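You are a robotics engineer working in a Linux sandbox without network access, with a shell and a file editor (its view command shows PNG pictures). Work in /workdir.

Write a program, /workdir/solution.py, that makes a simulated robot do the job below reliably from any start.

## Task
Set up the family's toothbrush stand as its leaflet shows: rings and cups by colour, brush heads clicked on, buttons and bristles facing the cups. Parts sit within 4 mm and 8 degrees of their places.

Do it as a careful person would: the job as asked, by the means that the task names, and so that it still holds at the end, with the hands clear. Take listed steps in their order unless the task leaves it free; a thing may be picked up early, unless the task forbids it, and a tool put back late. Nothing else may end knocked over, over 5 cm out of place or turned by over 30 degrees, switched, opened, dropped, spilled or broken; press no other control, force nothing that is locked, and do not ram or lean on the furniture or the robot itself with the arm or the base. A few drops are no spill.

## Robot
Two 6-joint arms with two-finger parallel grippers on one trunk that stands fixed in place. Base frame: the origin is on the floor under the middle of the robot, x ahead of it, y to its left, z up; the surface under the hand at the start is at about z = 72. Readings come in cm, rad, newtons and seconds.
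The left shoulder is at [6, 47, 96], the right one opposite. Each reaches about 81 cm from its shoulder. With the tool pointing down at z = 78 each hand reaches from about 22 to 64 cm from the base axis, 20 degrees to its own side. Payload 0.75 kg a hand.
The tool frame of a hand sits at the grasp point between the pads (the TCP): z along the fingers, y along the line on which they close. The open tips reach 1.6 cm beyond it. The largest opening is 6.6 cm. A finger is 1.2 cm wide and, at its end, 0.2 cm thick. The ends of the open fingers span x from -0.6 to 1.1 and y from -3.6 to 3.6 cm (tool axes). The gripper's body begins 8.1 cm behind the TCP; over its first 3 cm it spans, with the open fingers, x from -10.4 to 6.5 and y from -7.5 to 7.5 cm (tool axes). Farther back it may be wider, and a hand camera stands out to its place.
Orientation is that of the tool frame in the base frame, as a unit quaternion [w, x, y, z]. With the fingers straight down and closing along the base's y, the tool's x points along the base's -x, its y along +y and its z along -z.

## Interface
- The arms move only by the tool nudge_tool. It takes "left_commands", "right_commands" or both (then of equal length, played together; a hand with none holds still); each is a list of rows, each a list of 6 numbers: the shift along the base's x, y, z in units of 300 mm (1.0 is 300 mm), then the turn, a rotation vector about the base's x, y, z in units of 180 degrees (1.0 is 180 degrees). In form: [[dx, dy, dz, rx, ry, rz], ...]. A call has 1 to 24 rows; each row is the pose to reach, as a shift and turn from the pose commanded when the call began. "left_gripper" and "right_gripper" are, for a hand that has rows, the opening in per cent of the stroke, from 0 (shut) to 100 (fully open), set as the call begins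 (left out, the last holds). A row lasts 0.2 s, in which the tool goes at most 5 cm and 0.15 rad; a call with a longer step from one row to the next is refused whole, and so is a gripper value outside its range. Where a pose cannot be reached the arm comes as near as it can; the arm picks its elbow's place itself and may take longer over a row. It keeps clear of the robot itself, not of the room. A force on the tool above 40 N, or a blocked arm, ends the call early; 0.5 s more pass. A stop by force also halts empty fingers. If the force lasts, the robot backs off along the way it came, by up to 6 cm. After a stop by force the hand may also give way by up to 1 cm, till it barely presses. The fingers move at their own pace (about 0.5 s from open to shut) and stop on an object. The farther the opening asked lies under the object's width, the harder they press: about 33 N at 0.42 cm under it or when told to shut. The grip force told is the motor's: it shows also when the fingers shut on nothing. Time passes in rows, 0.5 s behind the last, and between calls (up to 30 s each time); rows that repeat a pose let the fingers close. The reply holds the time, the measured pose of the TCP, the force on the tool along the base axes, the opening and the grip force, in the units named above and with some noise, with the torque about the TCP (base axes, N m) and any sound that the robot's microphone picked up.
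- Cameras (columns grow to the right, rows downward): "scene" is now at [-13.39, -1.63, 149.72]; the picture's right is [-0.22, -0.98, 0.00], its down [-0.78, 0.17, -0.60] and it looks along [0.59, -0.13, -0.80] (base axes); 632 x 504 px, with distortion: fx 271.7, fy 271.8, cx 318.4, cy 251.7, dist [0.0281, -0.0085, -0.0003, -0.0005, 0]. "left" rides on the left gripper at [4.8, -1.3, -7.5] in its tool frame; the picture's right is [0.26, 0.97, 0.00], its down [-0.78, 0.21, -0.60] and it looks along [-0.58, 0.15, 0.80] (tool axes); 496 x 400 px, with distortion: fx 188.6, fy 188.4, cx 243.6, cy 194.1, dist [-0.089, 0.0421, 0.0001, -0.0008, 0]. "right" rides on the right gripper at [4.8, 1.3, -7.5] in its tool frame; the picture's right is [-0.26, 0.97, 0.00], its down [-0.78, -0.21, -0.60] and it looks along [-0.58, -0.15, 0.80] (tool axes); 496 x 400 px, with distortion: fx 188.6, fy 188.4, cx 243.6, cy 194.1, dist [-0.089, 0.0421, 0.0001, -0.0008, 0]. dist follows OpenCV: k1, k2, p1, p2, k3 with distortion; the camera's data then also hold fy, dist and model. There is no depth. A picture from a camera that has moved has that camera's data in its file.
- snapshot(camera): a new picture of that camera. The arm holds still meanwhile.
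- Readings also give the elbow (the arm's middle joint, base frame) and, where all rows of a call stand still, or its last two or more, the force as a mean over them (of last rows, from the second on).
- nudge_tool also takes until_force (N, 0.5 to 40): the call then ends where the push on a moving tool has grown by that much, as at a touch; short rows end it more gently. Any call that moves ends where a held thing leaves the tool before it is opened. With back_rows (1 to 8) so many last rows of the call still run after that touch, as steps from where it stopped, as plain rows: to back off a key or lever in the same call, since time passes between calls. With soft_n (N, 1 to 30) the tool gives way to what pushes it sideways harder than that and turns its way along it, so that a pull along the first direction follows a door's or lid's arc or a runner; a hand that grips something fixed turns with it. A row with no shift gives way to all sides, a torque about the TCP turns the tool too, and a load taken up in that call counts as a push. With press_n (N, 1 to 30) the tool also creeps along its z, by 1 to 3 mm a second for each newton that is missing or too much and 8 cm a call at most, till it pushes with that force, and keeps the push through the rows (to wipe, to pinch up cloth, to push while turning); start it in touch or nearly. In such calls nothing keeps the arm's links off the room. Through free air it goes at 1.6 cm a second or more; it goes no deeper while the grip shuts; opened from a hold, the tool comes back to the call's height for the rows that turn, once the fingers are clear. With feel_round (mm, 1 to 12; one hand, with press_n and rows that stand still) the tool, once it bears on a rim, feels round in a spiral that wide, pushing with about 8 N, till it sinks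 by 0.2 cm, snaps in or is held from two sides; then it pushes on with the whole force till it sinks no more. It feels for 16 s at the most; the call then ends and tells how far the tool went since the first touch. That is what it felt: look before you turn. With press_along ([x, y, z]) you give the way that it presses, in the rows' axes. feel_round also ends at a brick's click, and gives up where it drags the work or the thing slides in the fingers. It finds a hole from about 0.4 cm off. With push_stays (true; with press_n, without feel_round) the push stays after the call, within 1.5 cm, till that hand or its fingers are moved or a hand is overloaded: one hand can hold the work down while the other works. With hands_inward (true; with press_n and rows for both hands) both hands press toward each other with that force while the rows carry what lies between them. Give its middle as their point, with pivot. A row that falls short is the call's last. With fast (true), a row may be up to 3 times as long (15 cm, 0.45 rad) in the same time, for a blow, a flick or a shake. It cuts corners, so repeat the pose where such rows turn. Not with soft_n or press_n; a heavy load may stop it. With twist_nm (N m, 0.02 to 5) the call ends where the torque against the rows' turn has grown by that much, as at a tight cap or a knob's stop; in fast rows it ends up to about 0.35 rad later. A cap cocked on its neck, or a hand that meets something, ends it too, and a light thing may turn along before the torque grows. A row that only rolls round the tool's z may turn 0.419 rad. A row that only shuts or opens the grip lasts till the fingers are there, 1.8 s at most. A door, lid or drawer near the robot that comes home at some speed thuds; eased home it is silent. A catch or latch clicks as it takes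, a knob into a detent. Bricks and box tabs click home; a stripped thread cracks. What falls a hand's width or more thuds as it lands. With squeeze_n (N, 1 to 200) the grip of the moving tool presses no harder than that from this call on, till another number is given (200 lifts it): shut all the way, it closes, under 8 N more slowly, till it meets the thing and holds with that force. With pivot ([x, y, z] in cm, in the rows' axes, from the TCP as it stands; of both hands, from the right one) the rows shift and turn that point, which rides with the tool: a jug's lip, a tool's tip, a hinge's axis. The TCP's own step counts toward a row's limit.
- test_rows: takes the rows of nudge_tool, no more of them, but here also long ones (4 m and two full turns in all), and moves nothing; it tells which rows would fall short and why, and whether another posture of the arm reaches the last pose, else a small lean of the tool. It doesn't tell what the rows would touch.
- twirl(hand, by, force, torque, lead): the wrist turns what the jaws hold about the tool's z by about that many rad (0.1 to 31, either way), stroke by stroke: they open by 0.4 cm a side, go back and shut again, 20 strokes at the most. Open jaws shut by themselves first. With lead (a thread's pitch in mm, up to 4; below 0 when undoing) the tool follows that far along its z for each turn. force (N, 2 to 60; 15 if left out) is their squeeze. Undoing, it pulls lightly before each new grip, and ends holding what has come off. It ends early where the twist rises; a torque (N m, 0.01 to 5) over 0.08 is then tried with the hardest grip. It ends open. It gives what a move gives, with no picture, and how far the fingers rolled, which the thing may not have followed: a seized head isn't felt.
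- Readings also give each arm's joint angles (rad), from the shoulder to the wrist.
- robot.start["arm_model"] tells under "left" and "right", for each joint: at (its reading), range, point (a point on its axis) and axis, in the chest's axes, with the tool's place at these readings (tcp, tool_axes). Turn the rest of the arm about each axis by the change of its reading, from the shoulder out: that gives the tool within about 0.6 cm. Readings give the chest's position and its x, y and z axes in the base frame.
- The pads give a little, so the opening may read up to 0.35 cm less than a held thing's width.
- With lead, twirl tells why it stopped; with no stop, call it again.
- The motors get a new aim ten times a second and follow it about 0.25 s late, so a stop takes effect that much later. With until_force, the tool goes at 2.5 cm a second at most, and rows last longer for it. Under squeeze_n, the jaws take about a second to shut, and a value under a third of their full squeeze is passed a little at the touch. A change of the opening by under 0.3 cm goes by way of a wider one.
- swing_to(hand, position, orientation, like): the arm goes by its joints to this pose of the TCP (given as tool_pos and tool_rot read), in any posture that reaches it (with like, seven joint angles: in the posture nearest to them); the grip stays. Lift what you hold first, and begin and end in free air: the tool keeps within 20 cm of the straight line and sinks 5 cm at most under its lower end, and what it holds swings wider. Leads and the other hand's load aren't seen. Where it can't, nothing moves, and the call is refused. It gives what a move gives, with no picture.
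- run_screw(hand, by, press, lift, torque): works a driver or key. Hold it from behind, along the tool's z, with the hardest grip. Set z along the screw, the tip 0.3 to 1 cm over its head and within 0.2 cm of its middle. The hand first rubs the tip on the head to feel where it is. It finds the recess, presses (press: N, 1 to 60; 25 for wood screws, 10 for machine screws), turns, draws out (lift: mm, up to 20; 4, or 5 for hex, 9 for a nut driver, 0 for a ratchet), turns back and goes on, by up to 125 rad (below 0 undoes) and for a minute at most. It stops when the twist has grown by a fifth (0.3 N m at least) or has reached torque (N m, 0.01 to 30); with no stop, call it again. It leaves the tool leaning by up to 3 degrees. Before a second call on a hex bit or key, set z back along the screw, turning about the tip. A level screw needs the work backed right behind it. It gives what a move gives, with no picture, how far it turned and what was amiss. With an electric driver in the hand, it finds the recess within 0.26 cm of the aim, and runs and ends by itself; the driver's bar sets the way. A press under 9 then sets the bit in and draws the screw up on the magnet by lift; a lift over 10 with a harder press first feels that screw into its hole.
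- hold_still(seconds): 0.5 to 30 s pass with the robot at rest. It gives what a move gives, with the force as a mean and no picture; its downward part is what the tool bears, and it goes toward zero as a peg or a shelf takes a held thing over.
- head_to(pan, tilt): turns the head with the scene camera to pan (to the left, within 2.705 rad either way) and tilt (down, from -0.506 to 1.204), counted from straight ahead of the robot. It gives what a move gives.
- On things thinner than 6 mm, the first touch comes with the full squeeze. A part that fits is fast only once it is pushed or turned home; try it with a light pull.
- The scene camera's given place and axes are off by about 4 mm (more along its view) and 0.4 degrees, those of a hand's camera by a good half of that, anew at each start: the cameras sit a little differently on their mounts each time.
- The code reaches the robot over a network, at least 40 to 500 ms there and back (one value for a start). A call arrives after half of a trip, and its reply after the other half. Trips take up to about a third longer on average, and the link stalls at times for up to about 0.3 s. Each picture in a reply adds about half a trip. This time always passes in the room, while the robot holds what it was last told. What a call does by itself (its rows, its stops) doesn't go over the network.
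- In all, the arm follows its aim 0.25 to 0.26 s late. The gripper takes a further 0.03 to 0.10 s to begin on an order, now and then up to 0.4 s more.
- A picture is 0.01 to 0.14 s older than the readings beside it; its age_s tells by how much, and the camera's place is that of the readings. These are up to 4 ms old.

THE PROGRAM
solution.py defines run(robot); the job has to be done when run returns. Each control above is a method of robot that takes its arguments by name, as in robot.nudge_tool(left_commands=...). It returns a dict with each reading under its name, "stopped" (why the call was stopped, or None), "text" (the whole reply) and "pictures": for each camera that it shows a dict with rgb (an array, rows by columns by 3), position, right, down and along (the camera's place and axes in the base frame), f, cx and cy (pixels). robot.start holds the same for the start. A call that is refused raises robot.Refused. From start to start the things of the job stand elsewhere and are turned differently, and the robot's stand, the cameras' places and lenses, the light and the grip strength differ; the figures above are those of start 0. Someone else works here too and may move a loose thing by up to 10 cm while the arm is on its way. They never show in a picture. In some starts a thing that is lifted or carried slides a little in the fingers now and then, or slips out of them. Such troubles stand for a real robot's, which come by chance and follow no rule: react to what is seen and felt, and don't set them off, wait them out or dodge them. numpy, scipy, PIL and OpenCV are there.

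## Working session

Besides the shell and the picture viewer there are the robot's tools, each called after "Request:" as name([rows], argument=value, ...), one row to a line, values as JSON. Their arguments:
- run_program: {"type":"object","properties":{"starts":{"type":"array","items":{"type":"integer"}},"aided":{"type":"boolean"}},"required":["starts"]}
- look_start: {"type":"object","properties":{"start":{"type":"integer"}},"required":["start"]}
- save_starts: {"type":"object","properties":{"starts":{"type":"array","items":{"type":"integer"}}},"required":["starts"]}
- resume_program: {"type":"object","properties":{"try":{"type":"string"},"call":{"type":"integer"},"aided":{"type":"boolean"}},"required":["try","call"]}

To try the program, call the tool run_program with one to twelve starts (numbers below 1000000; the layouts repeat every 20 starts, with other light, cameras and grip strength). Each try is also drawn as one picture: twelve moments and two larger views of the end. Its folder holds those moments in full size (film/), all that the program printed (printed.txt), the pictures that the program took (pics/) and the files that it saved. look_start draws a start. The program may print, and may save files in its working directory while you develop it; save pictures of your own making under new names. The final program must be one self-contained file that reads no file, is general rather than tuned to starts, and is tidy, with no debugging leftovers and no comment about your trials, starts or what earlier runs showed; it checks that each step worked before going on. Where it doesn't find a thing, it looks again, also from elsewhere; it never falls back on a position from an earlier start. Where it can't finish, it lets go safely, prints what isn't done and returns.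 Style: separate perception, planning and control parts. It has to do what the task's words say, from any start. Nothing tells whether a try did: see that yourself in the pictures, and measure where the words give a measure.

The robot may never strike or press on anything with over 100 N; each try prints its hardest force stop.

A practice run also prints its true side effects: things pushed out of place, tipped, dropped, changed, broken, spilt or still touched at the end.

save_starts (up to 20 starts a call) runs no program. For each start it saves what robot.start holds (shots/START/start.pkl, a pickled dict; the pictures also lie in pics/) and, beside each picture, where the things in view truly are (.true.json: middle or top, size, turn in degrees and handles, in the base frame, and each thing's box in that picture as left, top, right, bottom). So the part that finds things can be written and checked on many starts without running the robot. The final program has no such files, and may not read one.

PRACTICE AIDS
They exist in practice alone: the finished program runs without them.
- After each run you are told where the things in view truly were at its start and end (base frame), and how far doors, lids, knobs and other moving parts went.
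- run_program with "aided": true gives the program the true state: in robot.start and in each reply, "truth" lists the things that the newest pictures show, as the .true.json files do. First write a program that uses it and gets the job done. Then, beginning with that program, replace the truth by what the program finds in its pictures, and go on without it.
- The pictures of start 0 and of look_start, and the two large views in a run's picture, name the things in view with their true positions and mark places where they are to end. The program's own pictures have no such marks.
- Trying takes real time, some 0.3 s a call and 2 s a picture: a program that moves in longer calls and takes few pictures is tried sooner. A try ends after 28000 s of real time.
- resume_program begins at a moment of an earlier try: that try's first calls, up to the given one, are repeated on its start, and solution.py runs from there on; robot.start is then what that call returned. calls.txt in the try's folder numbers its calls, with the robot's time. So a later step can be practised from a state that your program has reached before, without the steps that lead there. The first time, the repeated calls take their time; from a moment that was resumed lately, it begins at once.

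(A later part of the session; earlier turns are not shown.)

```bash
cd /workdir; cat src/d_fit.py; cat dev/new_goal.py; cat dev/t121.py dev/t122.py
```

```text
# ======================================================================================
# Perception: fitting a shape's edges to pictures
# ======================================================================================

def freedom(shift, turn, axes=np.eye(3)):
    """The expected shifts and turns along and about three axes, as columns of six numbers."""
    columns = np.kron(np.eye(2), axes) * np.r_[np.broadcast_to(shift, 3), np.broadcast_to(turn, 3)]
    return columns[:, np.abs(columns).sum(axis=0) > 0]


class Traces:
    """The picture edges found across each edge point of a shape, in one view."""

    STEP = 0.5

    def __init__(self, view, shape, pose, pivot, columns, reach, screens):
        points, tangents = shape.edges(apply(inverse(pose), view.position))
        points, tangents = apply(pose, points), tangents @ pose[:3, :3].T
        seen = view.sees(points, screens)
        points, tangents = points[seen], tangents[seen]
        self.view, self.count, self.pixels = view, len(points), view.project(points)
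        if self.count < 6:
            return
        along = unit(view.project(points + 0.01 * tangents) - self.pixels)
        self.normals = along[:, ::-1] * [1, -1]
        slope = np.stack([((view.project(points + 0.01 * axis) - self.pixels) * self.normals).sum(axis=1) / 0.01
                          for axis in np.eye(3)], -1)
        spoke = points - pose[:3, 3]
        spoke -= 0.9 * np.outer(spoke @ pose[:3, 2] - getattr(shape, "height", 0) / 2, pose[:3, 2])
        outward = np.sign((slope * spoke).sum(axis=1))
        self.rows = np.c_[slope, np.cross(points - pivot, slope)] @ columns
        self.nuisance = np.c_[slope * view.doubt, outward * 0.2]
        reach = np.clip(reach * np.median(np.linalg.norm(self.rows, axis=1)), 2, 40)
        self.offsets = np.arange(-int(reach / self.STEP) - 1, int(reach / self.STEP) + 2) * self.STEP
        spots = self.pixels[:, None] + self.normals[:, None] * self.offsets[:, None]
        gx, gy = view.gradients_at(spots)
        across = np.linalg.norm(gx * self.normals[:, :1, None] + gy * self.normals[:, 1:, None], axis=2)
        slant = np.linalg.norm(gx * along[:, :1, None] + gy * along[:, 1:, None], axis=2)
        left, mid, right = across[:, :-2], across[:, 1:-1], across[:, 2:]
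        peak = (mid >= left) & (mid > right) & view.shows(spots[:, 1:-1])
        clean = np.maximum(mid - 1.2 * slant[:, 1:-1] - 1.5, 0) * peak
        self.strength = clean / (clean + 5)
        self.places = self.offsets[1:-1] + self.STEP * (right - left) / np.maximum(2 * (2 * mid - left - right), 1e-6) * peak

    def table(self, width):
        """For each point and each offset, how well a picture edge lies there."""
        table = self.strength.copy()
        for k in range(1, min(int(2.5 * width / self.STEP) + 1, table.shape[1])):
            fall = np.exp(-0.5 * (k * self.STEP / width) ** 2)
            table[:, k:] = np.maximum(table[:, k:], self.strength[:, :-k] * fall)
            table[:, :-k] = np.maximum(table[:, :-k], self.strength[:, k:] * fall)
        return np.pad(table, ((0, 0), (1, 1)))

    def score(self, table, trials):
        index = np.clip(np.rint((trials @ self.rows.T - self.offsets[0]) / self.STEP), 0, table.shape[1] - 1)
        return table[np.arange(self.count), index.astype(int)].sum(axis=1)

    def nearest(self, expected, width):
        """The edge that best answers each point: its offset and its weight."""
        merit = self.strength * np.exp(-0.5 * ((self.places - expected[:, None]) / width) ** 2)
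        best = (np.arange(self.count), merit.argmax(axis=1))
        return self.places[best], merit[best]


class Fit:
    """Moves a shape, within its freedom, till its edges lie on those in the views.

    support tells how well they then do, and mark how well the shape's front was seen.
    """

    def __init__(self, shape, pose, views, columns, pivot=None, screens=(), search=True):
        self.pose, self.support, self.count, self.slips, self.mark = pose, 0.0, 0, {}, 0.0
        self.covariance = columns @ columns.T
        pivot = apply(pose, shape.middle) if pivot is None else np.asarray(pivot)
        value = np.zeros(columns.shape[1])
        for reach in ((2.5, 0.6) if search else ()) + (0, 0, 0):
            traces = [Traces(v, shape, self.pose, pivot + columns[:3] @ value, columns, reach, screens) for v in views]
            self.traces = [t for t in traces if t.count >= 6]
            if not self.traces:
                self.pose, self.support, self.count, self.slips = pose, 0.0, 0, {}
                return
            value = value + (self.search(value, reach / 2.5) if reach else self.settle(value))
            move = columns @ value
            self.pose = make_pose(pivot + move[:3], rotation(move[3:])) @ make_pose(-pivot) @ pose
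        self.covariance = columns @ np.linalg.inv(self.hessian) @ columns.T

    @property
    def spread(self):
        return np.sqrt(np.linalg.eigvalsh(self.covariance[:3, :3])[-1])

    @property
    def merit(self):
        return self.support + 0.2 * self.mark

    def aligned(self, view):
        """The view, shifted so that the shape lies just where the view shows it."""
        return view.moved(-self.slips[view], 0.02) if view in self.slips else view

    def search(self, value, size):
        """Random trials round the best few so far, in ever closer rounds."""
        chance = np.random.default_rng(0)
        best = np.zeros((1, len(value)))
        scale = np.median(np.concatenate([np.linalg.norm(t.rows, axis=1) for t in self.traces]))
        sway = np.sqrt(np.mean(np.vstack([t.rows for t in self.traces]) ** 2, axis=0))
        for share in (1.2, 0.4, 0.2, 0.1, 0.05):
            width = float(np.clip(0.2 * share * size * scale, 0.6, 2.0))
            steps = np.minimum(size, share * size * scale / np.maximum(sway, 1e-6)) if share < 1 else share * size
            trials = np.repeat(best, 500 // len(best) * (3 if share > 1 else 1), axis=0)
            trials = np.vstack([best, trials + chance.normal(size=trials.shape) * steps])
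            merit = sum(t.score(t.table(width), trials) for t in self.traces) / sum(t.count for t in self.traces)
            merit -= 0.008 * ((trials + value) ** 2).sum(axis=1)
            best = trials[np.argsort(-merit)[:12]]
        return best[0]

    def settle(self, value):
        """Weighted least squares; each view may be off as a whole by its doubt."""
        step, slips = np.zeros(len(value)), [np.zeros(4) for _ in self.traces]
        for width in (1.3, 0.9, 0.7):
            hessian, gradient, parts, self.merits = np.eye(len(value)), -value.copy(), [], []
            for trace, slip in zip(self.traces, slips):
                place, weight = trace.nearest(trace.rows @ step + trace.nuisance @ slip, width)
                self.merits.append(weight)
                weight = weight / 0.6 ** 2
                own = np.linalg.inv(np.eye(4) + trace.nuisance.T @ (trace.nuisance * weight[:, None]))
                shared = trace.rows.T @ (trace.nuisance * weight[:, None])
                pull = trace.nuisance.T @ (place * weight)
                hessian += trace.rows.T @ (trace.rows * weight[:, None]) - shared @ own @ shared.T
                gradient += trace.rows.T @ (place * weight) - shared @ own @ pull
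                parts.append((own, shared, pull))
            step = np.linalg.solve(hessian, gradient)
            slips = [own @ (pull - shared.T @ step) for own, shared, pull in parts]
        self.hessian, self.count = hessian, sum(t.count for t in self.traces)
        self.support = float(np.concatenate(self.merits).mean())
        self.slips = {t.view: slip[:3] * t.view.doubt for t, slip in zip(self.traces, slips)}
        return step


def patient_fit(shape, pose, views, columns, **options):
    """A fit within the expected freedom or, where that does poorly, within a much wider one."""
    fit = Fit(shape, pose, views, columns, **options)
    wide = Fit(shape, pose, views, 3 * columns, **options) if fit.support < 0.45 else fit
    return wide if wide.support > fit.support + 0.05 else fit


def bearing_of(view, pose):
    """How far to the side of a part's front a camera is."""
    eye = apply(inverse(pose), view.position)
    return np.arctan2(eye[1], eye[0])


def turn_to_mark(shape, pose, views, screens=(), reach=np.pi):
    """Turns a pose about its axis till the shape's mark lies as in the views; also gives how well it does.

    The views that face the mark tell the turn most finely, and count most.
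    """
    mark, patches, slides = shape.mark, [], np.arange(-shape.mark.slide, shape.mark.slide + 0.01, 0.08)
    for view in views:
        eye = apply(inverse(pose), view.position)
        pixel = np.linalg.norm(eye - mark.middle) / view.focal
        step = np.clip(0.65 * pixel, 0.05, 0.1)
        across, upward = (step * np.arange(-int(half / step), int(half / step) + 1) for half in mark.window[:2])
        side = unit(np.cross(UP, eye - mark.middle))
        rise = np.cross(unit(eye - mark.middle), side)
        points = mark.middle + across[:, None] * side + upward[:, None, None] * rise + np.cross(side, UP) * mark.window[2]
        seen = view.sees(apply(pose, points).reshape(-1, 3), screens).reshape(points.shape[:2])
        if seen.mean() > 0.5:
            tone = np.clip(mark.tone(view.colours_at(apply(pose, points))), 0, 1)
            rolls = np.rint(slides * rise[2] / step).astype(int)
            weights, tones = (np.array([np.roll(x, -k, axis=0) for k in rolls]) for x in (seen * (step / (pixel + 0.05)) ** 2, tone))
            patches.append((eye, points, tones, weights, 0.6 * pixel / step))

    def merits(angle, shares):
        turn, shared, own = rotation(UP * angle), 0 * slides, 1e-9
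        for (eye, points, tones, weights, blur), share in zip(patches, shares):
            paint = cv2.GaussianBlur(mark.seen(eye @ turn, points @ turn).astype(np.float32), (0, 0), blur)
            shared = shared + share * (2 * paint * tones * weights).sum(axis=(1, 2))
            own = own + share * ((paint ** 2 + tones ** 2) * weights).sum(axis=(1, 2))
        return shared / own

    coarse = max(np.arange(-reach, reach + 0.01, rad(10)), key=lambda angle: merits(angle, np.ones(len(patches))).max())
    facing = [np.exp(-(wrap(np.arctan2(eye[1], eye[0]) - coarse) / rad(30)) ** 2) + 0.02 for eye, *_ in patches]
    angles = coarse + rad(np.arange(-16, 17, 2))
    best = max(np.transpose([merits(angle, facing) for angle in angles]), key=np.max)
    weights = np.maximum(best - best.max() + 0.02, 0)
    return pose @ upright((0, 0, 0), angles @ weights / weights.sum()), best.max()
def near(self, point, reach):
    part = copy.copy(self)
    close = np.linalg.norm((self.creases[0] - point)[:, :2], axis=1) < reach
    part.creases = [each[close] for each in self.creases]
    return part
Stand.near=near
import os
P=eval(os.environ.get('P','dict(n=40,m=.04,s=.3,d=.1)'))

def sighted(shape, pose, view, point, screens):
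    ray = unit(point - view.position)
    across = unit(np.cross(ray, UP))
    columns = freedom((0.3, 0.3, 0.1), 0, np.c_[across, np.cross(ray, across), ray])
    near, far = (Fit(shape, pose, [view.moved(np.zeros(3), 0.001)], columns, screens=screens, search=search) for search in (False, True))
    fit = far if far.support > near.support + P['m'] else near
    sure = fit.count > P['n'] and fit.support > P['s']
    return (fit.pose - pose)[:3, 3] * sure, np.eye(3) - np.outer(ray, ray)

def locate_goal(world, part, views):
    handle, goal = world.bearer(part), world.goal(part)
    point, screens = goal[:3, 3], screens_near(world, goal, handle)
    if handle:
        shape, fit = HANDLE, Fit(HANDLE, handle.pose, views, freedom(0.25, (0.008, 0.008, 0)), screens=screens)
    else:
        shape = STAND.near(apply(inverse(world.stand), point), 5 if part.shape is CUP else 3)
        fit = Fit(STAND, world.stand, views, freedom(0.25, (0, 0, 0.006)), pivot=point, screens=screens)
    if fit.support < 0.25:
        return goal, views, not handle or fit.support > 0.2 or fit.count < 60
    aligned=[fit.aligned(view) for view in views]
    if part.shape is TUBE:return world.goal(part, bearer=fit.pose),aligned,True
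    sights = [(view, *sighted(shape, fit.pose, a, point, screens)) for view,a in zip(views,aligned)]
    shift = np.linalg.solve(np.eye(3) / 0.25 ** 2 + sum(flat / view.doubt ** 2 for view, _, flat in sights),
                            sum(flat @ offset / view.doubt ** 2 for view, offset, flat in sights))
    return shifted(world.goal(part, bearer=fit.pose),shift), [a.moved(flat @ (shift - offset), .02) for a,(view, offset, flat) in zip(aligned,sights)], True
exec(open('/workdir/dev/lib.py').read())
real_print=print
def print(*a,**k):pass
old_goal=locate_goal
if 'sighted' in globals():
    exec(open('/tmp/src_022/e_find.py').read().split('def locate_goal')[1].split('def locate_seated')[0].join(['def old_goal','']))
else: exec(open('/workdir/dev/new_goal.py').read())
kinds=sys.argv[1].split(',');rows=[]
for f in sorted(glob.glob('/tmp/hov_*.pkl'))[int(sys.argv[2])::2]:
  for h in pickle.load(open(f,'rb')):
    col,kind,place,side,_=h['what'];place=int(place)
    if kind not in kinds or len(h['views'])<2:continue
    V=h['views'];d=h['dump']
    for v in V:v.rgb=cv2.imdecode(v.jpg,1)
    w=World();w.stand,w.tray,w.tray_size,w.clutter=d['stand'],d['tray'],d['tray_size'],d['clutter']
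    for p,(pose,pl,seated) in zip(w.parts,d['parts']):p.pose,p.place,p.seated=pose,pl,seated
    sh=SHAPES[kind];part=Part(sh,col or 'pale',place=place);g=w.goal(part)
    n=int(h['run']);t0=[t['centre'] for t in truth(n) if 'handle' in t['name']][0]
    tg=np.array([t0[0]-.4-(6.2 if sh is CUP else 0),t0[1]-21+(0 if sh is TUBE else [12.3,5.15,-5.2,-12.3][place]),{HANDLE:73.5,TUBE:73.5,CUP:73.5,RING:85.3,HEAD:87.1}[sh]])
    T=[t for t in h['truth'] if shape_of(t['name']) is sh]
    t=min(T,key=lambda t:np.linalg.norm(t['centre']-tg-sh.middle-UP*2.5))
    if np.linalg.norm(t['centre']-tg-sh.middle-UP*2)>3:continue
    if sh in(RING,HEAD):
        H=min((t for t in h['truth'] if 'handle' in t['name']),key=lambda t:np.linalg.norm((t['centre']-tg)[:2]));
        if H['tilt']>0:continue
        tg[:2]=H['centre'][:2]
    rel=np.array(t['centre'])-tg
    if sh is HEAD:rel[0]+=.22
    tool=V[0].tool;part.pose=upright(g[:3,3]+rel-sh.middle,rad(t['yaw']-90));w.parts.append(part)
    loc=apply(inverse(tool),part.pose[:3,3]+UP*np.clip(tool[2,3]-part.pose[2,3]-.3,0,sh.height));part.pose=shifted(part.pose,-tool[:3,1]*loc[1]);start=part.pose
    out=[]
    for fn in (old_goal,locate_goal):
        part.pose=start;t1=time.time();goal,A,_=fn(w,part,V);dt=time.time()-t1
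        fit,_=locate_held(w,part,tool,inverse(tool)@start,A)
        e=(apply(fit.pose,sh.middle)-goal[:3,3]-rel)*10;out+=[*e,fit.support,*((goal-g)[:3,3]*10)]
    rows.append((h['run'],h['call'],kind,place,h['n'],out))
pickle.dump(rows,open('/tmp/rows%s.pkl'%sys.argv[2],'wb'))
import pickle,numpy as np,sys
np.set_printoptions(precision=2,suppress=True,linewidth=170)
R=sum((pickle.load(open('/tmp/rows%d.pkl'%i,'rb')) for i in (0,1)),[])
for k in dict.fromkeys(r[2] for r in R):
    X=np.array([r[5] for r in R if r[2]==k]);print(k,len(X))
    for name,Y in (('old',X[:,:4]),('new',X[:,7:11])):
        a=np.hypot(*(Y[:,:2]-np.median(Y[:,:2],axis=0)).T);print(' ',name,'median',np.median(Y,axis=0),'sd',Y.std(0),'>2mm',(a>2).sum(),'>3mm',(a>3).sum())
    if len(sys.argv)>1:
      for r in R:
        x=np.array(r[5])
        if r[2]==k and np.hypot(*x[7:9])>float(sys.argv[1]):print('   ',r[:5],x[:4],x[7:11],x[11:])
```

```bash
cd /workdir; cat src/f_plan.py
```

```text
# ======================================================================================
# Planning
# ======================================================================================

# heights: where on its axis a part is held, best first.  bites: how far along the fingers that point lies.
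# spare: how much wider than the part the fingers open.  depth: how far it goes into or onto its place.
# leeway: how far to the side of its place it still finds its way in.
Grip = namedtuple("Grip", "heights bites spare squeeze depth leeway symmetry")
GRIPS = {HANDLE: Grip((6.0, 4.5, 10.2), (0.3, 0.9), 2.4, 200, 1.7, 0.12, 360),
         RING: Grip((0.9, 0.5), (1.1,), 1.8, 200, 2.65, 0.22, 10),
         HEAD: Grip((1.9, 2.6), (0.5, 1.15, 1.35), 2.4, 200, 0.8, 0.22, 360),
         TUBE: Grip((4.5, 3.4), (0.3, 0.9), 2.6, 18, 1.7, 0.12, 180),
         CUP: Grip((6.3, 4.5), (0.3,), 1.2, 18, 0.6, 0.15, 10)}
LIFT, OPEN = 3.4, 1.2
# The robot's platform, with the berth that the arms give it: the height of its top, and balls along its front edge.
PLATFORM_TOP = 83.0
PLATFORM_EDGE = np.array([(16.5, y, z, 3.3) for y in range(-36, 37, 2) for z in (80, 77)])
Misfit = namedtuple("Misfit", "aside above lean turned")
Access = namedtuple("Access", "cost grasp away opening")
Transfer = namedtuple("Transfer", "cost arm part goal pick place final")


def misfit(shape, pose, goal):
    """How far a part is from a goal: aside, above, leaning, and turned as far as its symmetry lets that show."""
    offset, period = pose[:3, 3] - goal[:3, 3], rad(GRIPS[shape].symmetry)
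    turned = (yaw_of(inverse(goal) @ pose) + period / 2) % period - period / 2 if period > 1 else 0.0
    return Misfit(np.linalg.norm(offset[:2]), offset[2], np.arccos(np.clip(pose[:3, 2] @ goal[:3, 2], -1, 1)), turned)


def sits(shape, pose, goal, slack=1.0):
    """Whether a part is in its place and wants a small turn at the most."""
    limits = np.array([0.35, 0.6 if shape is HEAD else 0.35, rad(12 if shape in (RING, HEAD) else 5), rad(45)])
    return (np.abs(misfit(shape, pose, goal)) < slack * limits).all()


def turns_due(world, part):
    """The turns that a seated part, and what is fixed to it, lack."""
    return np.array([-misfit(each.shape, each.pose, world.goal(each)).turned for each in world.fixed(part)])


def turn_wanted(world, part):
    """By how much a seated part, together with what is fixed to it, should be turned; 0 if it stands as well as need be."""
    turns = turns_due(world, part)
    return 0.0 if np.abs(turns).max() < rad(5.5 if part.clicked else 4) or abs(turns.mean()) < rad(1.5) else turns.mean()


def tool_for(arm, goal, near):
    """The tool pose that has the held part at the goal, turned as near to the tool pose near as symmetry allows."""
    now = near @ arm.in_hand
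    yaw = yaw_of(inverse(goal) @ now) - misfit(arm.part.shape, now, goal).turned
    return goal @ upright((0, 0, 0), yaw) @ inverse(arm.in_hand)


def width_at(shape, grasp):
    """How wide a part is between the fingers of a grasp."""
    depth, width, _ = shape.section_at(apply(grasp, (0.3, 0, 0.6))[2])
    return 2 * np.hypot(depth * grasp[0, 1], width * grasp[1, 1])


@cache
def grasps_of(shape, anyhow=False):
    """Tool poses in a part's frame, what each costs, and its kind: grasps that the part's symmetry makes alike.

    A head may roll as it is gripped, and is best held where the hand's camera faces its bristles.
    anyhow: the wider choice that will do for shifting a lying part.
    """
    grip, poses, costs, kinds = GRIPS[shape], [], [], {}
    heights = shape.height * np.array([0.35, 0.45, 0.25, 0.55, 0.12]) if anyhow else grip.heights
    tilts = range(30, 160, 12) if anyhow else (0, 15, 25, 35, 42, 50, 58, 66, 75, 90, 105, 120)
    options = itertools.product(enumerate(heights), enumerate(grip.bites), tilts, (0, 180), range(0, 360, 10))
    for (high, height), (deep, bite), tilt, roll, heading in options:
        poses.append(make_pose(UP * height, hand_turn(rad(heading), rad(tilt), rad(roll))) @ make_pose((-0.3, 0, -bite)))
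        askew = min((abs(heading - 180) + roll) / 35, 1) ** 2 * (shape is HEAD)
        costs.append(high + 1.5 * deep + roll / 90 + (2 * high if anyhow else ((tilt - 38) / 22) ** 2 + 4 * askew))
        kinds.setdefault((height, bite, tilt, roll, heading % grip.symmetry), []).append(len(poses) - 1)
    return np.array(poses), np.array(costs), np.array(list(kinds.values()))


def grasps_like(shape, grasp):
    """One grasp and those that the part's symmetry makes alike, in the same form."""
    poses = np.array([upright((0, 0, 0), rad(yaw)) @ grasp for yaw in range(0, 360, GRIPS[shape].symmetry)])
    return poses, np.zeros(len(poses)), np.arange(len(poses))[None]


def arm_balls(chain, q):
    _, points, _ = chain.frames(q)
    centres = np.vstack([np.linspace(chain.shoulder, points[2], 6), np.linspace(points[2], points[4], 8)[1:]])
    return np.c_[centres, np.full(len(centres), 4.0)]


class Space:
    """What one arm has to keep clear of, as balls."""

    def __init__(self, world, arm, other=None, without=()):
        self.world, self.arm, self.chain = world, arm, arm.chain
        points = np.vstack([part.cloud for part in world.known(arm.part, *without)] + [world.clutter])
        self.balls, self.edge = np.vstack([np.c_[points, np.full(len(points), 0.45)], PLATFORM_EDGE]), world.tray_edge()
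        if other:
            self.avoid(np.vstack([Hand(other.tool, other.opening).balls(), arm_balls(other.chain, other.joints)]))

    def avoid(self, balls):
        self.balls = np.vstack([self.balls, balls + [0, 0, 0, 1.5]])

    def apart_from(self, pose, shape):
        """The same space without the top of the handle that a ring or a head at this pose sits on."""
        space = copy.copy(self)
        if shape in (RING, HEAD):
            space.balls = self.balls[np.linalg.norm((self.balls[:, :3] - pose[:3, 3]) / [1.6, 1.6, 3.2], axis=1) > 1]
        return space

    def headroom(self, hand):
        """The room under the hand; the fingertips may come much nearer to the ground than the rest."""
        below = np.where(hand.corners[:, 0] < PLATFORM_EDGE[0, 0], PLATFORM_TOP, self.world.ground(hand.corners, 0.3))
        above = hand.corners[:, 2] - below
        room = np.where(apply(hand.back, hand.corners)[:, 2] > 0, 6 * above - 0.3, above - 0.3).min()
        near = self.edge[np.linalg.norm(self.edge[:, :3] - hand.tool[:3, 3], axis=1) < 5]
        return min(room, 2.5 * (hand.distance(near[:, :3]) - near[:, 3]).min() - 0.2) if len(near) else room

    def gap(self, q, opening, load=None, target=None):
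        """The room round the arm, up to 2 cm.  load: a shape and its pose in the hand.  target: points between the fingers."""
        hand = Hand(self.chain.forward(q), opening)
        gaps = [2.0, self.headroom(hand)]
        local = apply(hand.back, self.balls[:, :3])
        near = (np.abs(local - [-3, 0, -7.2]) - [9.5, 7.5, 8.8]).max(axis=1) < self.balls[:, 3] + 2
        if near.any():
            gaps.append((hand.distance(self.balls[near, :3]) - self.balls[near, 3]).min())
        if target is not None:
            gaps.append((hand.distance(target).min() - 0.15) * 4)
        if load and min(gaps) > 0:
            shape, pose = load[0], hand.tool @ load[1]
            near = np.linalg.norm(self.balls[:, :3] - apply(pose, shape.middle), axis=1) < shape.extent + self.balls[:, 3] + 2
            if near.any():
                gaps.append((shape.distance(apply(inverse(pose), self.balls[near, :3])) - self.balls[near, 3]).min())
            cloud = apply(pose, shape.cloud)
            gaps.append((cloud[:, 2] - self.world.ground(cloud, 1.0)).min() - 0.3)
        links = arm_balls(self.chain, q)[6:]
        high = self.balls[self.balls[:, 2] + self.balls[:, 3] > links[:, 2].min() - 6]
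        if len(high) and min(gaps) > 0:
            gaps.append((cdist(links[:, :3], high[:, :3]) - links[:, 3:] - high[:, 3]).min())
        return min(gaps)

    def line_gap(self, tool, shift, opening, target=None):
        """The least room on a straight way from a tool pose."""
        least = 2.0
        for share in np.linspace(1, 0, int(np.linalg.norm(shift) / 1.2) + 2)[:-1]:
            q = self.chain.solve(shifted(tool, shift * share))
            least = min(least, self.gap(q, opening, target=target) if self.chain.strain(q) < np.inf else -1)
            if least < 0:
                break
        return least

    def access(self, shape, pose, grasp):
        """How the hand gets to a grasp on a part at pose, or away from it; None if it can't."""
        tool, target, width = pose @ grasp, apply(pose, shape.cloud), width_at(shape, grasp)
        if Hand(tool, width).distance(target).min() < -0.22:
            return None
        q, best = self.chain.solve(tool), None
        opening = min(STROKE, width + GRIPS[shape].spare)
        if self.gap(q, width + 1.0) > self.gap(q, opening) + 0.15 < 0.9:
            opening = min(opening, width + 1.0)
        room = self.gap(q, opening, target=target)
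        if room > 0:
            room = min(room, self.line_gap(tool, UP * LIFT, width))
        back = -tool[:3, 2]
        for extra, way in ((0, back), (0.2, UP), (0.3, unit(back * LEVEL + UP * 0.3))) if room > 0 else ():
            away = way * (3.5 + 1.1 * shape.radius)
            least = min(room, self.line_gap(tool, away, opening, target))
            if least > 0 and self.gap(self.chain.solve(shifted(tool, away)), opening, target=target) > 0.5:
                cost = extra + 3 * max(1 - least, 0) ** 2
                best = best if best and best.cost <= cost else Access(cost, grasp, away, opening)
                if least == room:
                    break
        return best

    def raised(self, q, level):
        """The joint angles with the tool lifted to a level, and drawn in as far as that needs."""
        tool = self.chain.forward(q)
        inward = unit((self.chain.shoulder - tool[:3, 3]) * LEVEL)
        tries = self.chain.solve(np.array([shifted(tool, UP * max(level - tool[2, 3], 0) + inward * d) for d in range(0, 16, 2)]))
        good = tries[self.chain.strain(tries) < np.inf]
        return good[0] if len(good) else q

    def over(self, q):
        """The joint angles with the tool in the open above all that may stand loose on the table."""
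        lifted = (self.raised(q, self.world.stand[2, 3] + level) for level in (15, 19, 23))
        return next((high for high in lifted if self.gap(high, STROKE) > OPEN), q)

    def way_out(self, q, opening, load):
        """Joint angles from q along the roomiest straight line into the open; None if there is none."""
        tool, gap = self.chain.forward(q), self.gap(q, opening, load)
        if gap >= OPEN:
            return [q]
        best, merit = None, min(gap, 0.1) - 0.4
        ways = unit(np.array([way for way in itertools.product((0, -1, 1), repeat=3) if any(way)]))
        for way in np.vstack([UP, ways @ tool[:3, :3].T, ways]):
            path, least = [q], np.inf
            for reach in np.arange(0.7, 14, 0.7):
                path.append(self.chain.solve(shifted(tool, way * reach)))
                if not np.abs(path[-1] - path[-2]).max() < 0.2 or self.chain.leeway(path[-1]) < min(0.05, self.chain.leeway(q)):
                    break
                gap = self.gap(path[-1], opening, load)
                least = min(least, gap - 0.04 * reach)
                if least <= merit:
                    break
                if gap >= OPEN:
                    best, merit = path, least
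                    break
        return best

    def route(self, goal, opening, load=None):
        """The way to the goal as stretches of joint waypoints, each with its pace; None if none is found."""
        chain = self.chain
        outward, inward = (self.way_out(q, opening, load) for q in (self.arm.joints, goal))
        if not outward or not inward or self.gap(goal, opening, load) < -0.3:
            return None
        start, end = outward[-1], inward[-1]
        levels = min(chain.forward(q)[2, 3] for q in (start, end)) + np.array([3, 6, 9, 12, 15, 19, 24])

        @cache
        def clear(a, b, room):
            count = int((np.abs(np.subtract(a, b)) * [60, 60, 45, 20, 22, 12]).sum() / 1.5) + 2
            return all(self.gap(q, opening, load) > room for q in np.random.default_rng(0).permutation(np.linspace(a, b, count)))

        def ways():
            yield OPEN - 0.2, []
            for room, level in itertools.product((OPEN - 0.2, 0.6), levels):
                yield room, [self.raised(start, level), self.raised(end, level)]
            chance = np.random.default_rng(1)
            for _ in range(300):
                first, last = (self.raised(q + chance.normal(size=6) * chance.choice([0, 0.1]), chance.choice(levels)) for q in (start, end))
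                middle = self.raised((first + last) / 2 + chance.normal(size=6) * 0.2, chance.choice(levels))
                if max(chain.strain(q) for q in (first, middle, last)) < np.inf:
                    yield 0.6, [first, middle, last]

        for room, way in ways():
            legs = list(itertools.pairwise(tuple(q) for q in [start] + way + [end]))
            if all(clear(a, b, room) for a, b in legs):
                legs = [([np.array(b)], 1.8 if load else 2.4) for a, b in legs if np.abs(np.subtract(a, b)).max() > 1e-3]
                return [leg for leg in [(outward[1:], 1.0)] + legs + [(inward[-2::-1], 1.0)] if leg[0]]
        return None


class Site:
    """The grasps that one arm has on a part at one pose, worked out as they are asked for."""

    def __init__(self, space, shape, pose, grasps, misses=()):
        self.space, self.shape, self.pose, self.known = space.apart_from(pose, shape), shape, pose, {}
        self.grasps, costs, self.kinds = grasps
        tools, chain = pose @ self.grasps, space.chain
        strain = np.maximum(*(chain.strain(chain.solve(shifted(tools, UP * z))) for z in (0, LIFT + 1.5)))
        slant = np.abs(tools[:, 2, 1])
        self.costs = np.where((slant < 0.4) & (tools[:, 2, 2] < -0.05), strain + costs / 2 + 30 * slant ** 2, np.inf)
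        for miss in misses:
            if np.linalg.norm(miss[:3, 3] - apply(pose, shape.middle)) < shape.extent + 1.5:
                self.costs += 5 * np.exp(-((tools - miss)[:, :3, :3] ** 2).sum(axis=(1, 2)) / 0.6)
        self.bounds = self.costs[self.kinds].min(axis=1)

    def best(self, kind):
            best = None
            for i in sorted(self.kinds[kind], key=lambda i: self.costs[i]):
                if self.costs[i] >= (best.cost - 0.1 if best else np.inf):
                    break
                access = self.space.access(self.shape, self.pose, self.grasps[i])
                if access and (not best or access.cost + self.costs[i] < best.cost):
                    best = access._replace(cost=access.cost + self.costs[i])
            self.known[kind] = best
        return self.known[kind]


class Planner:
    """Plans how to take one part nearer to its place."""

    def __init__(self, world, arms, part, without=()):
        self.world, self.part, self.shape = world, part, part.shape
        self.spaces = [Space(world, arm, without=[part, *without]) for arm in arms]
        self.here = self.sites(part.pose)

    def sites(self, pose, anyhow=False):
        return [Site(space, self.shape, pose, grasps_of(self.shape, anyhow), self.part.misses) for space in self.spaces]

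    def link(self, starts, ends, final=False):
        """The cheapest transfer by one arm between two poses, or None."""
        best = None
        options = [(bound, i, kind) for i in range(len(starts))
                   for kind, bound in enumerate(starts[i].bounds + ends[i].bounds) if bound < np.inf]
        for bound, i, kind in sorted(options):
            if best and bound > best.cost - 0.2:
                break
            pick = starts[i].best(kind)
            place = pick and ends[i].best(kind)
            if place and (not best or pick.cost + place.cost < best.cost):
                best = Transfer(pick.cost + place.cost, starts[i].space.arm, self.part, ends[i].pose, pick, place, final)
        return best

    def spots(self, toward, pose, count):
        """Free places on the tray for the part in a pose about the origin, roomy ones on the way to a point first."""
        world, half, room = self.world, self.world.tray_size, self.shape.radius
        grid = apply(world.tray, [(x, y, 0) for x in np.arange(-half[0], half[0]) for y in np.arange(-half[1], half[1])])
        spines = grid[:, None] + apply(pose, np.linspace(0 * UP, self.shape.height * UP, 6)) * LEVEL
        things = KDTree(np.vstack([self.spaces[0].balls[:, :3], world.pins])[:, :2])
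        free = things.query(spines[..., :2])[0].min(axis=1) - room
        cost = 0.1 * np.linalg.norm(grid - toward, axis=1) + 0.04 * np.linalg.norm(grid - self.part.middle, axis=1) - np.minimum(free, 4.5)
        cost[(free < 1.0) | ((world.inside_tray(spines) < room + 0.8) | world.on_stand(spines, room + 1.5)).any(axis=1)] = np.inf
        for _ in range(count):
            if cost.min() < np.inf:
                spot = grid[cost.argmin()]
                cost[np.linalg.norm(grid - spot, axis=1) < 4] = np.inf
                yield spot

    def standing(self, goal):
        """Poses in which the part may be stood on the tray, turned as nearly as at its goal as can be."""
        spots = list(self.spots(goal[:3, 3], make_pose(), 10))
        for yaw in sorted(range(-180, 180, 40), key=abs) if GRIPS[self.shape].symmetry > 10 else [0]:
            for spot in spots[:10 if abs(yaw) < 30 else 4]:
                yield upright(spot, yaw_of(goal) + rad(yaw))

    def lying(self, goal):
        """Poses in which the part may be laid on the tray, as it lies now but turned about the vertical."""
        axis = inverse(self.world.tray)[:3, :3] @ self.part.pose[:3, 2]
        for bearing in (90, -90, 60, -60, 120, -120, 30, -30, 0, 150, -150):
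            pose = resting(self.shape, rotation(UP * (rad(bearing) - np.arctan2(axis[1], axis[0]))) @ self.part.pose[:3, :3])
            yield from (shifted(pose, spot) for spot in self.spots(goal[:3, 3], pose, 4))

    def direct(self, goal):
        return self.link(self.here, self.sites(goal), final=True)

    def staged(self, goal):
        """A transfer to a pose on the tray from which the goal is easier to reach."""
        there, best, fallback, found = self.sites(goal), None, None, 0
        for pose in self.standing(goal):
            sites = self.sites(pose)
            first = self.link(self.here, sites)
            second = first and self.link(sites, there)
            fallback = fallback or first
            if second:
                found += 1
                best = min(best or first._replace(cost=np.inf), first._replace(cost=first.cost + second.cost), key=lambda t: t.cost)
                if found == 3:
                    break
        return best or fallback and fallback._replace(cost=fallback.cost + 30)

    def relaid(self, goal):
        """A transfer that lays a lying part so that it can be stood up next."""
        here, ups = self.sites(self.part.pose, True), [self.sites(up) for up in itertools.islice(self.standing(goal), 0, None, 4)]
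        for pose in self.lying(goal):
            first, sites = self.link(here, self.sites(pose, True)), self.sites(pose)
            if first and any(self.link(sites, up) for up in ups):
                return first._replace(cost=first.cost + 40)
        return None

    def roundabout(self, goal):
        return self.staged(goal) or (self.relaid(goal) if lean_of(self.part.pose) > 1 else None)

    def aside(self, goal, point):
        """A transfer to a pose on the tray that is well away from a point."""
        poses = (pose for pose in self.standing(shifted(goal, 2 * (self.world.tray[:3, 3] - point)))
                 if np.linalg.norm(pose[:2, 3] - point[:2]) > 12)
        return next(filter(None, (self.link(self.here, self.sites(pose)) for pose in poses)), None)

    def onward(self, goal, final):
        """Where the first arm can put the part as it now holds it: at the goal, or else anywhere on the tray."""
        space = self.spaces[0]
        grasps = grasps_like(self.shape, inverse(space.arm.in_hand))
        for pose in itertools.chain([goal] * final, self.standing(goal), self.lying(goal) if self.shape is not RING else ()):
            place = Site(space, self.shape, pose, grasps).best(0)
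            if place:
                return Transfer(place.cost, space.arm, self.part, pose, None, place, pose is goal)
        return None


def candidates(world, shape, place):
    """The parts that may go to a place, the fittest first: of like parts, those further left go further left."""
    loose = sorted((p for p in world.known() if p.shape is shape and not p.seated and (p.colour == "pale" or p.place == place)),
                   key=lambda p: -p.middle[1])
    rank = sum(not world.seated(shape, i) for i in range(place))
    return sorted(loose, key=lambda p: -1 if p.place == place else abs(loose.index(p) - rank))


def plan_step(world, arms, parts, goal):
    """The next move toward having one of the parts at the goal, one that has fallen or else the fittest; None if there is none."""
    for planner in (Planner(world, arms, part) for part in parts if len(parts) > 1 and lean_of(part.pose) > 0.5):
        if plan := planner.direct(goal) or planner.roundabout(goal):
            return plan
    planners, plans = [], []
    for rank, part in enumerate(parts):
        planners.append(Planner(world, arms, part))
        plan = planners[-1].direct(goal)
        plans += [plan._replace(cost=plan.cost + 2 * rank)] if plan else []
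        if any(plan.cost < 2 * rank + 4 for plan in plans):
            break
    if all(plan.cost > 9 and plan.part.shape is not HEAD for plan in plans):
        plans += filter(None, [planners[0].roundabout(goal)])
    return min(plans, key=lambda plan: plan.cost) if plans else plan_clearing(world, arms, parts[0], goal)


def plan_turn(world, arms, part, turn):
    """How to turn a seated part in its place, by itself or else by what is fixed to it; None if neither can be gripped."""
    plans = (Planner(world, arms, each).direct(each.pose @ upright((0, 0, 0), turn)) for each in world.fixed(part))
    return next(filter(None, plans), None)


def plan_clearing(world, arms, part, goal):
    """A move that takes aside a loose part that keeps the hands from this one or from its goal."""
    ends = np.array([part.middle, goal[:3, 3]])
    for other in sorted(world.known(part), key=lambda p: cdist([p.middle], ends).min()):
        if not other.seated and cdist([other.middle], ends).min() < 14:
            planner = Planner(world, arms, part, [other])
            plan = (planner.direct(goal) or planner.roundabout(goal)) and Planner(world, arms, other).aside(goal, part.middle)
            if plan:
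                return plan
    return None


def plan_views(space, focus, bearings, points, screens, distances):
    """Joint angles from which an arm's camera sees the points, best first.  bearings: pairs of azimuth and cost."""
    seat, options = space.arm.eye.seat, []
    for (azimuth, cost), distance, elevation in itertools.product(bearings, distances, (15, 27, 40)):
        eye = focus + distance * (rotation(UP * azimuth) @ [np.cos(rad(elevation)), 0, np.sin(rad(elevation))])
        axes = hand_turn(azimuth + np.pi, rad(76 - elevation))
        options.append((cost + distance / 6 + ((elevation - 25) / 20) ** 2, make_pose(eye - axes @ seat[:3, 3], axes), eye))
    joints = space.chain.solve(np.array([tool for _, tool, _ in options]))
    costs = space.chain.strain(joints) / 3 + [cost for cost, _, _ in options]
    good = []
    for i in np.argsort(costs)[:np.isfinite(costs).sum()]:
        if len(good) < 15 and space.gap(joints[i], STROKE) > OPEN:
            hidden = np.any([screen.hides(points, options[i][2]) for screen in screens], axis=0)
            good.append((costs[i] + 6 * hidden.mean(), i))
    return [(cost, joints[i]) for cost, i in sorted(good)[:3]]


def plan_watch(world, arm, other, goal):
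    """The other arm's space, and where its camera sees from the side how the part that this arm holds meets its place."""
    part, space = arm.part, Space(world, other, arm)
    space.avoid(np.c_[part.cloud, np.zeros(len(part.cloud))][::8])
    space.avoid(Hand(tool_for(arm, goal, arm.tool), STROKE).balls())
    focus = goal[:3, 3] + UP * GRIPS[part.shape].depth
    toward = apply(arm.tool, arm.eye.seat[:3, 3]) - focus
    bearings = [(np.arctan2(toward[1], toward[0]) + turn, 4 * (1 - abs(np.sin(turn)))) for turn in rad(np.arange(-150, 151, 15))]
    points = np.vstack([circle(focus + UP * z, part.shape.radius, 8)[0] for z in (0.1, 1.2)])
    screens = [Hand(arm.tool, arm.opening)] + world.known(part, world.bearer(part))
    return space, plan_views(space, focus, bearings, points, screens, (14, 17, 21, 26, 33))


def plan_front_view(world, arm, parts, front, side):
    """Where an arm's camera sees parts whose fronts have this bearing: from a little to one side, a tube from half-way."""
    points = np.array([apply(part.pose, (part.shape.mark or part.shape).middle) for part in parts])
    aside = 40 if parts[0].shape is TUBE else 12
    bearings = [(front + side * rad(aside + off), (off / 10) ** 2) for off in (0, -8, 8, 16, -16, 24, -24)]
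    distances = np.array([14, 17, 21, 26]) + 0.2 * np.ptp(points[:, 2])
    return plan_views(Space(world, arm), points.mean(axis=0), bearings, points, world.known(*parts), distances)
```

```bash
cd /workdir; cat src/b_geometry.py; sed -n 1,110p src/c_camera.py
```

```text
# ======================================================================================
# Geometry and kinematics
# ======================================================================================

UP, LEVEL = np.array([0.0, 0.0, 1.0]), np.array([1.0, 1.0, 0.0])
SIDES = ("left", "right")
STROKE = 6.6
rad = np.radians


class Trouble(Exception):
    """A step did not go as planned."""


class Doubt(Trouble):
    """Things may not be where they are thought to be."""


def unit(v):
    return v / np.maximum(np.linalg.norm(v, axis=-1, keepdims=True), 1e-12)


def wrap(angle):
    return (angle + np.pi) % (2 * np.pi) - np.pi


def rotation(vector):
    return cv2.Rodrigues(np.asarray(vector, float))[0]


def rotation_vector(matrix):
    return Rotation.from_matrix(matrix).as_rotvec()


def make_pose(position=(0, 0, 0), turn=None):
    pose = np.eye(4)
    pose[:3, 3] = position
    if turn is not None:
        pose[:3, :3] = turn
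    return pose


def upright(position, yaw=0.0):
    return make_pose(position, rotation(UP * yaw))


def inverse(pose):
    return make_pose(-pose[:3, :3].T @ pose[:3, 3], pose[:3, :3].T)


def apply(pose, points):
    return np.asarray(points) @ pose[:3, :3].T + pose[:3, 3]


def shifted(pose, shift):
    pose = pose.copy()
    pose[..., :3, 3] += shift
    return pose


def twist(six):
    return make_pose(six[:3], rotation(six[3:]))


def difference(goal, pose):
    """Shift and turn, in the base's axes, that take pose to goal."""
    return np.r_[goal[:3, 3] - pose[:3, 3], rotation_vector(goal[:3, :3] @ pose[:3, :3].T)]


def between(a, b, share):
    step = difference(b, a) * share
    return make_pose(a[:3, 3] + step[:3], rotation(step[3:]) @ a[:3, :3])


def yaw_of(pose):
    return np.arctan2(pose[1, 0] - pose[0, 1], pose[0, 0] + pose[1, 1])


def lean_of(pose):
    return np.arccos(np.clip(pose[2, 2], -1, 1))


def hand_turn(heading, tilt, roll=0.0):
    """Tool axes with the fingers tilted from straight down toward a compass heading."""
    return rotation(UP * heading) @ rotation([0, -tilt, 0]) @ np.diag([-1.0, 1.0, -1.0]) @ rotation(UP * roll)


class Chain:
    """Kinematics of one arm: three joints to a spherical wrist."""

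    JOINTS = [0, 1, 3, 4, 5, 6]

    def __init__(self, model, chest):
        self.at = np.array(model["at"])[self.JOINTS]
        self.limits = np.array(model["range"])[self.JOINTS]
        self.points = apply(chest, np.array(model["point"])[self.JOINTS])
        self.axes = unit(np.array(model["axis"])[self.JOINTS]) @ chest[:3, :3].T
        axes = Rotation.from_matrix(np.array(model["tool_axes"]).T).as_matrix()
        self.tool = chest @ make_pose(model["tcp"], axes)
        self.tool, self.points, self.axes = self.frames(np.zeros(6))
        self.at = np.zeros(6)

    @property
    def shoulder(self):
        return self.points[1]

    def moved(self, shift):
        chain = copy.copy(self)
        chain.tool, chain.points = shifted(self.tool, shift), self.points + shift
        return chain

    def frames(self, q):
        """The tool's pose, and a point on and the direction of each joint's axis."""
        turn, shift = np.eye(3), np.zeros(3)
        points, axes = np.empty((6, 3)), np.empty((6, 3))
        for i in range(6):
            points[i], axes[i] = turn @ self.points[i] + shift, turn @ self.axes[i]
            step = rotation(axes[i] * (q[i] - self.at[i]))
            turn, shift = step @ turn, step @ (shift - points[i]) + points[i]
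        return make_pose(shift, turn) @ self.tool, points, axes

    def forward(self, q):
        return self.frames(q)[0]

    def jacobian(self, q, point):
        _, points, axes = self.frames(q)
        return np.vstack([np.cross(axes, point - points).T, axes.T])

    def solve(self, poses):
        """Joint angles for tool poses, with the elbow up and the wrist bent down; NaN out of reach."""
        upper, fore = self.points[2] - self.shoulder, self.points[4] - self.points[2]
        a, b, lead = np.linalg.norm(upper), np.linalg.norm(fore), np.arctan2(upper[0], upper[2])
        wrist = poses[..., :3, :] @ (inverse(self.tool) @ np.r_[self.points[4], 1]) - self.shoulder
        span = np.linalg.norm(wrist, axis=-1)
        span = np.where((span > 12) & (span < a + b - 0.01), span, np.nan)
        heading = np.arctan2(wrist[..., 1], wrist[..., 0])
        bend = np.arccos((span ** 2 - a * a - b * b) / (2 * a * b))
        pitch = np.arccos(wrist[..., 2] / span) - np.arctan2(b * np.sin(bend), a + b * np.cos(bend))
        cos, sin = np.cos(heading)[..., None], np.sin(heading)[..., None]
        x, y = cos * poses[..., 0, :] + sin * poses[..., 1, :], cos * poses[..., 1, :] - sin * poses[..., 0, :]
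        cos, sin = np.cos(pitch + bend)[..., None], np.sin(pitch + bend)[..., None]
        x, z = cos * x - sin * poses[..., 2, :], sin * x + cos * poses[..., 2, :]
        q = [heading, pitch - lead, bend + lead, np.arctan2(y[..., 2], x[..., 2]),
             np.arccos(np.clip(z[..., 2], -1, 1)), np.arctan2(z[..., 1], -z[..., 0])]
        return np.stack(q, -1) * np.sign(self.axes.sum(axis=1))

    def leeway(self, q):
        """How far joint angles are from the nearest limit."""
        return np.minimum(q - self.limits[:, 0], self.limits[:, 1] - q).min(axis=-1)

    def strain(self, q):
        """How near joint angles come to a stretched arm, a straight wrist or a limit; infinite if too near."""
        upper = self.points[2] - self.shoulder
        room = np.stack([q[..., 2] - np.arctan2(upper[0], upper[2]) - 0.25, q[..., 4] - 0.2, 2.0 - np.abs(q[..., 3]),
                         self.leeway(q) - 0.1], -1)
        cost = (np.maximum(1 - room / 0.45, 0) ** 2).sum(axis=-1) * 3 + 0.15 * q[..., 3] ** 2
        return np.where((room > 0).all(axis=-1), cost, np.inf)

    def refine(self, pose, q):
        """The exact joint angles for a pose that lies close to the one of q."""
        for _ in range(8):
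            now = self.forward(q)
            error = difference(pose, now)
            if np.abs(error).max() < 1e-5:
                break
            jacobian = self.jacobian(q, now[:3, 3])
            jacobian[3:] *= 20
            error[3:] *= 20
            q = q + np.linalg.solve(jacobian.T @ jacobian + 1e-2 * np.eye(6), jacobian.T @ error)
        return q


# ======================================================================================
# Perception: cameras and their calibration
# ======================================================================================

TINTS = ("unseen",) + COLOURS + ("orange", "wood", "pale", "mat", "other")


def sample(image, pixels, method=cv2.INTER_LINEAR):
    grid = np.asarray(pixels, np.float32)
    flat = grid.reshape(-1, 2)
    padded = np.zeros((len(flat) // 512 + 1, 512, 2), np.float32)
    padded.reshape(-1, 2)[:len(flat)] = flat
    values = cv2.remap(image, padded, None, method, borderMode=cv2.BORDER_REPLICATE)
    return values.reshape(padded.size // 2, -1)[:len(flat)].reshape(grid.shape[:-1] + image.shape[2:])


def given_pose(picture):
    axes = np.array([picture["right"], picture["down"], picture["along"]], float).T
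    return make_pose(picture["position"], Rotation.from_matrix(axes).as_matrix())


class Eye:
    """A camera and the errors of its given pose: its seat and, on an arm, the joints' zeros and the base's place."""

    def __init__(self, picture, model=None, tool=None):
        self.model, self.gain = model, np.ones(3)
        self.mount = inverse(tool) @ given_pose(picture) if model else None
        self.spread = np.repeat([0.15, 0.004, 0.04, 0.04, 0.4] if model else [0.4, 0.007], 3)
        self.correct(np.zeros(len(self.spread)))

    def correct(self, errors):
        self.errors, self.zeros = errors, errors[6:12]
        self.chain = self.model.moved(errors[12:]) if self.model else None
        self.seat = self.mount @ twist(errors[:6]) if self.model else None


class View:
    """One picture, with its lens model and its corrected pose."""

    def __init__(self, picture, eye, joints=None, opening=None):
        self.rgb = np.ascontiguousarray(picture["rgb"], np.uint8)
        self.eye, self.opening, self.given = eye, opening, given_pose(picture)
        self.focal = picture["f"]
        self.matrix = np.array([[picture["f"], 0, picture["cx"]],
                                [0, picture.get("fy", picture["f"]), picture["cy"]], [0, 0, 1.0]])
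        self.distortion = np.array(picture.get("dist", np.zeros(5)), float)
        self.joints = eye.model.refine(self.given @ inverse(eye.mount), joints) if eye.model else None
        self.features, self.screens = None, []
        self.doubt = 0.03 if eye.chain else 0.15
        self.update()

    def update(self):
        eye = self.eye
        if eye.chain:
            self.tool = eye.chain.forward(self.joints + eye.zeros)
            self.pose = self.tool @ eye.seat
        else:
            self.pose = self.given @ twist(eye.errors)
        self.position = self.pose[:3, 3]

    def moved(self, shift, doubt):
        view = copy.copy(self)
        view.pose, view.position, view.doubt = shifted(self.pose, shift), self.position + shift, doubt
        return view

    def sensitivity(self):
        """How the camera shifts and turns with each of its eye's errors."""
        seat = np.kron(np.eye(2), self.pose[:3, :3])
        if not self.eye.chain:
            return seat
        return np.hstack([seat, self.eye.chain.jacobian(self.joints + self.eye.zeros, self.position), np.eye(6, 3)])

    def project(self, points):
        """Pixels of points; those behind or far beside the camera land outside the picture."""
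        local = (np.asarray(points) - self.position) @ self.pose[:3, :3]
        depth = np.maximum(local[..., 2], 1e-3)
        x, y = np.clip(local[..., 0] / depth, -3, 3), np.clip(local[..., 1] / depth, -3, 3)
        k1, k2, p1, p2, k3 = self.distortion
        r2 = x * x + y * y
        near = np.minimum(r2, 3.5)
        gain = 1 + near * (k1 + near * (k2 + near * k3))
        u = x * gain + 2 * p1 * x * y + p2 * (r2 + 2 * x * x)
        v = y * gain + p1 * (r2 + 2 * y * y) + 2 * p2 * x * y
        return np.stack([self.matrix[0, 0] * u + self.matrix[0, 2], self.matrix[1, 1] * v + self.matrix[1, 2]], -1)

    def local_rays(self, pixels):
        pixels = np.asarray(pixels, float).reshape(-1, 1, 2)
        flat = cv2.undistortPointsIter(pixels, self.matrix, self.distortion, None, None, (3, 25, 1e-8))
        return unit(np.c_[flat.reshape(-1, 2), np.ones(len(pixels))])

    def rays(self, pixels):
        return self.local_rays(pixels) @ self.pose[:3, :3].T

    def on_level(self, pixels, z):
        rays = self.rays(pixels)
        return self.position + rays * ((z - self.position[2]) / np.minimum(rays[:, 2:], -1e-3))

    def shows(self, pixels):
        """Which pixels lie in the picture and clear of the camera's own fingers."""
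        height, width = self.rgb.shape[:2]
        u, v = np.rint(pixels[..., 0]).astype(int), np.rint(pixels[..., 1]).astype(int)
        inside = (u >= 2) & (v >= 2) & (u < width - 2) & (v < height - 2)
        return inside & ~self.blocked[np.clip(v, 0, height - 1), np.clip(u, 0, width - 1)]

    def sees(self, points, screens=()):
        seen = self.shows(self.project(points))
        for screen in self.screens + list(screens):
            if seen.any():
```

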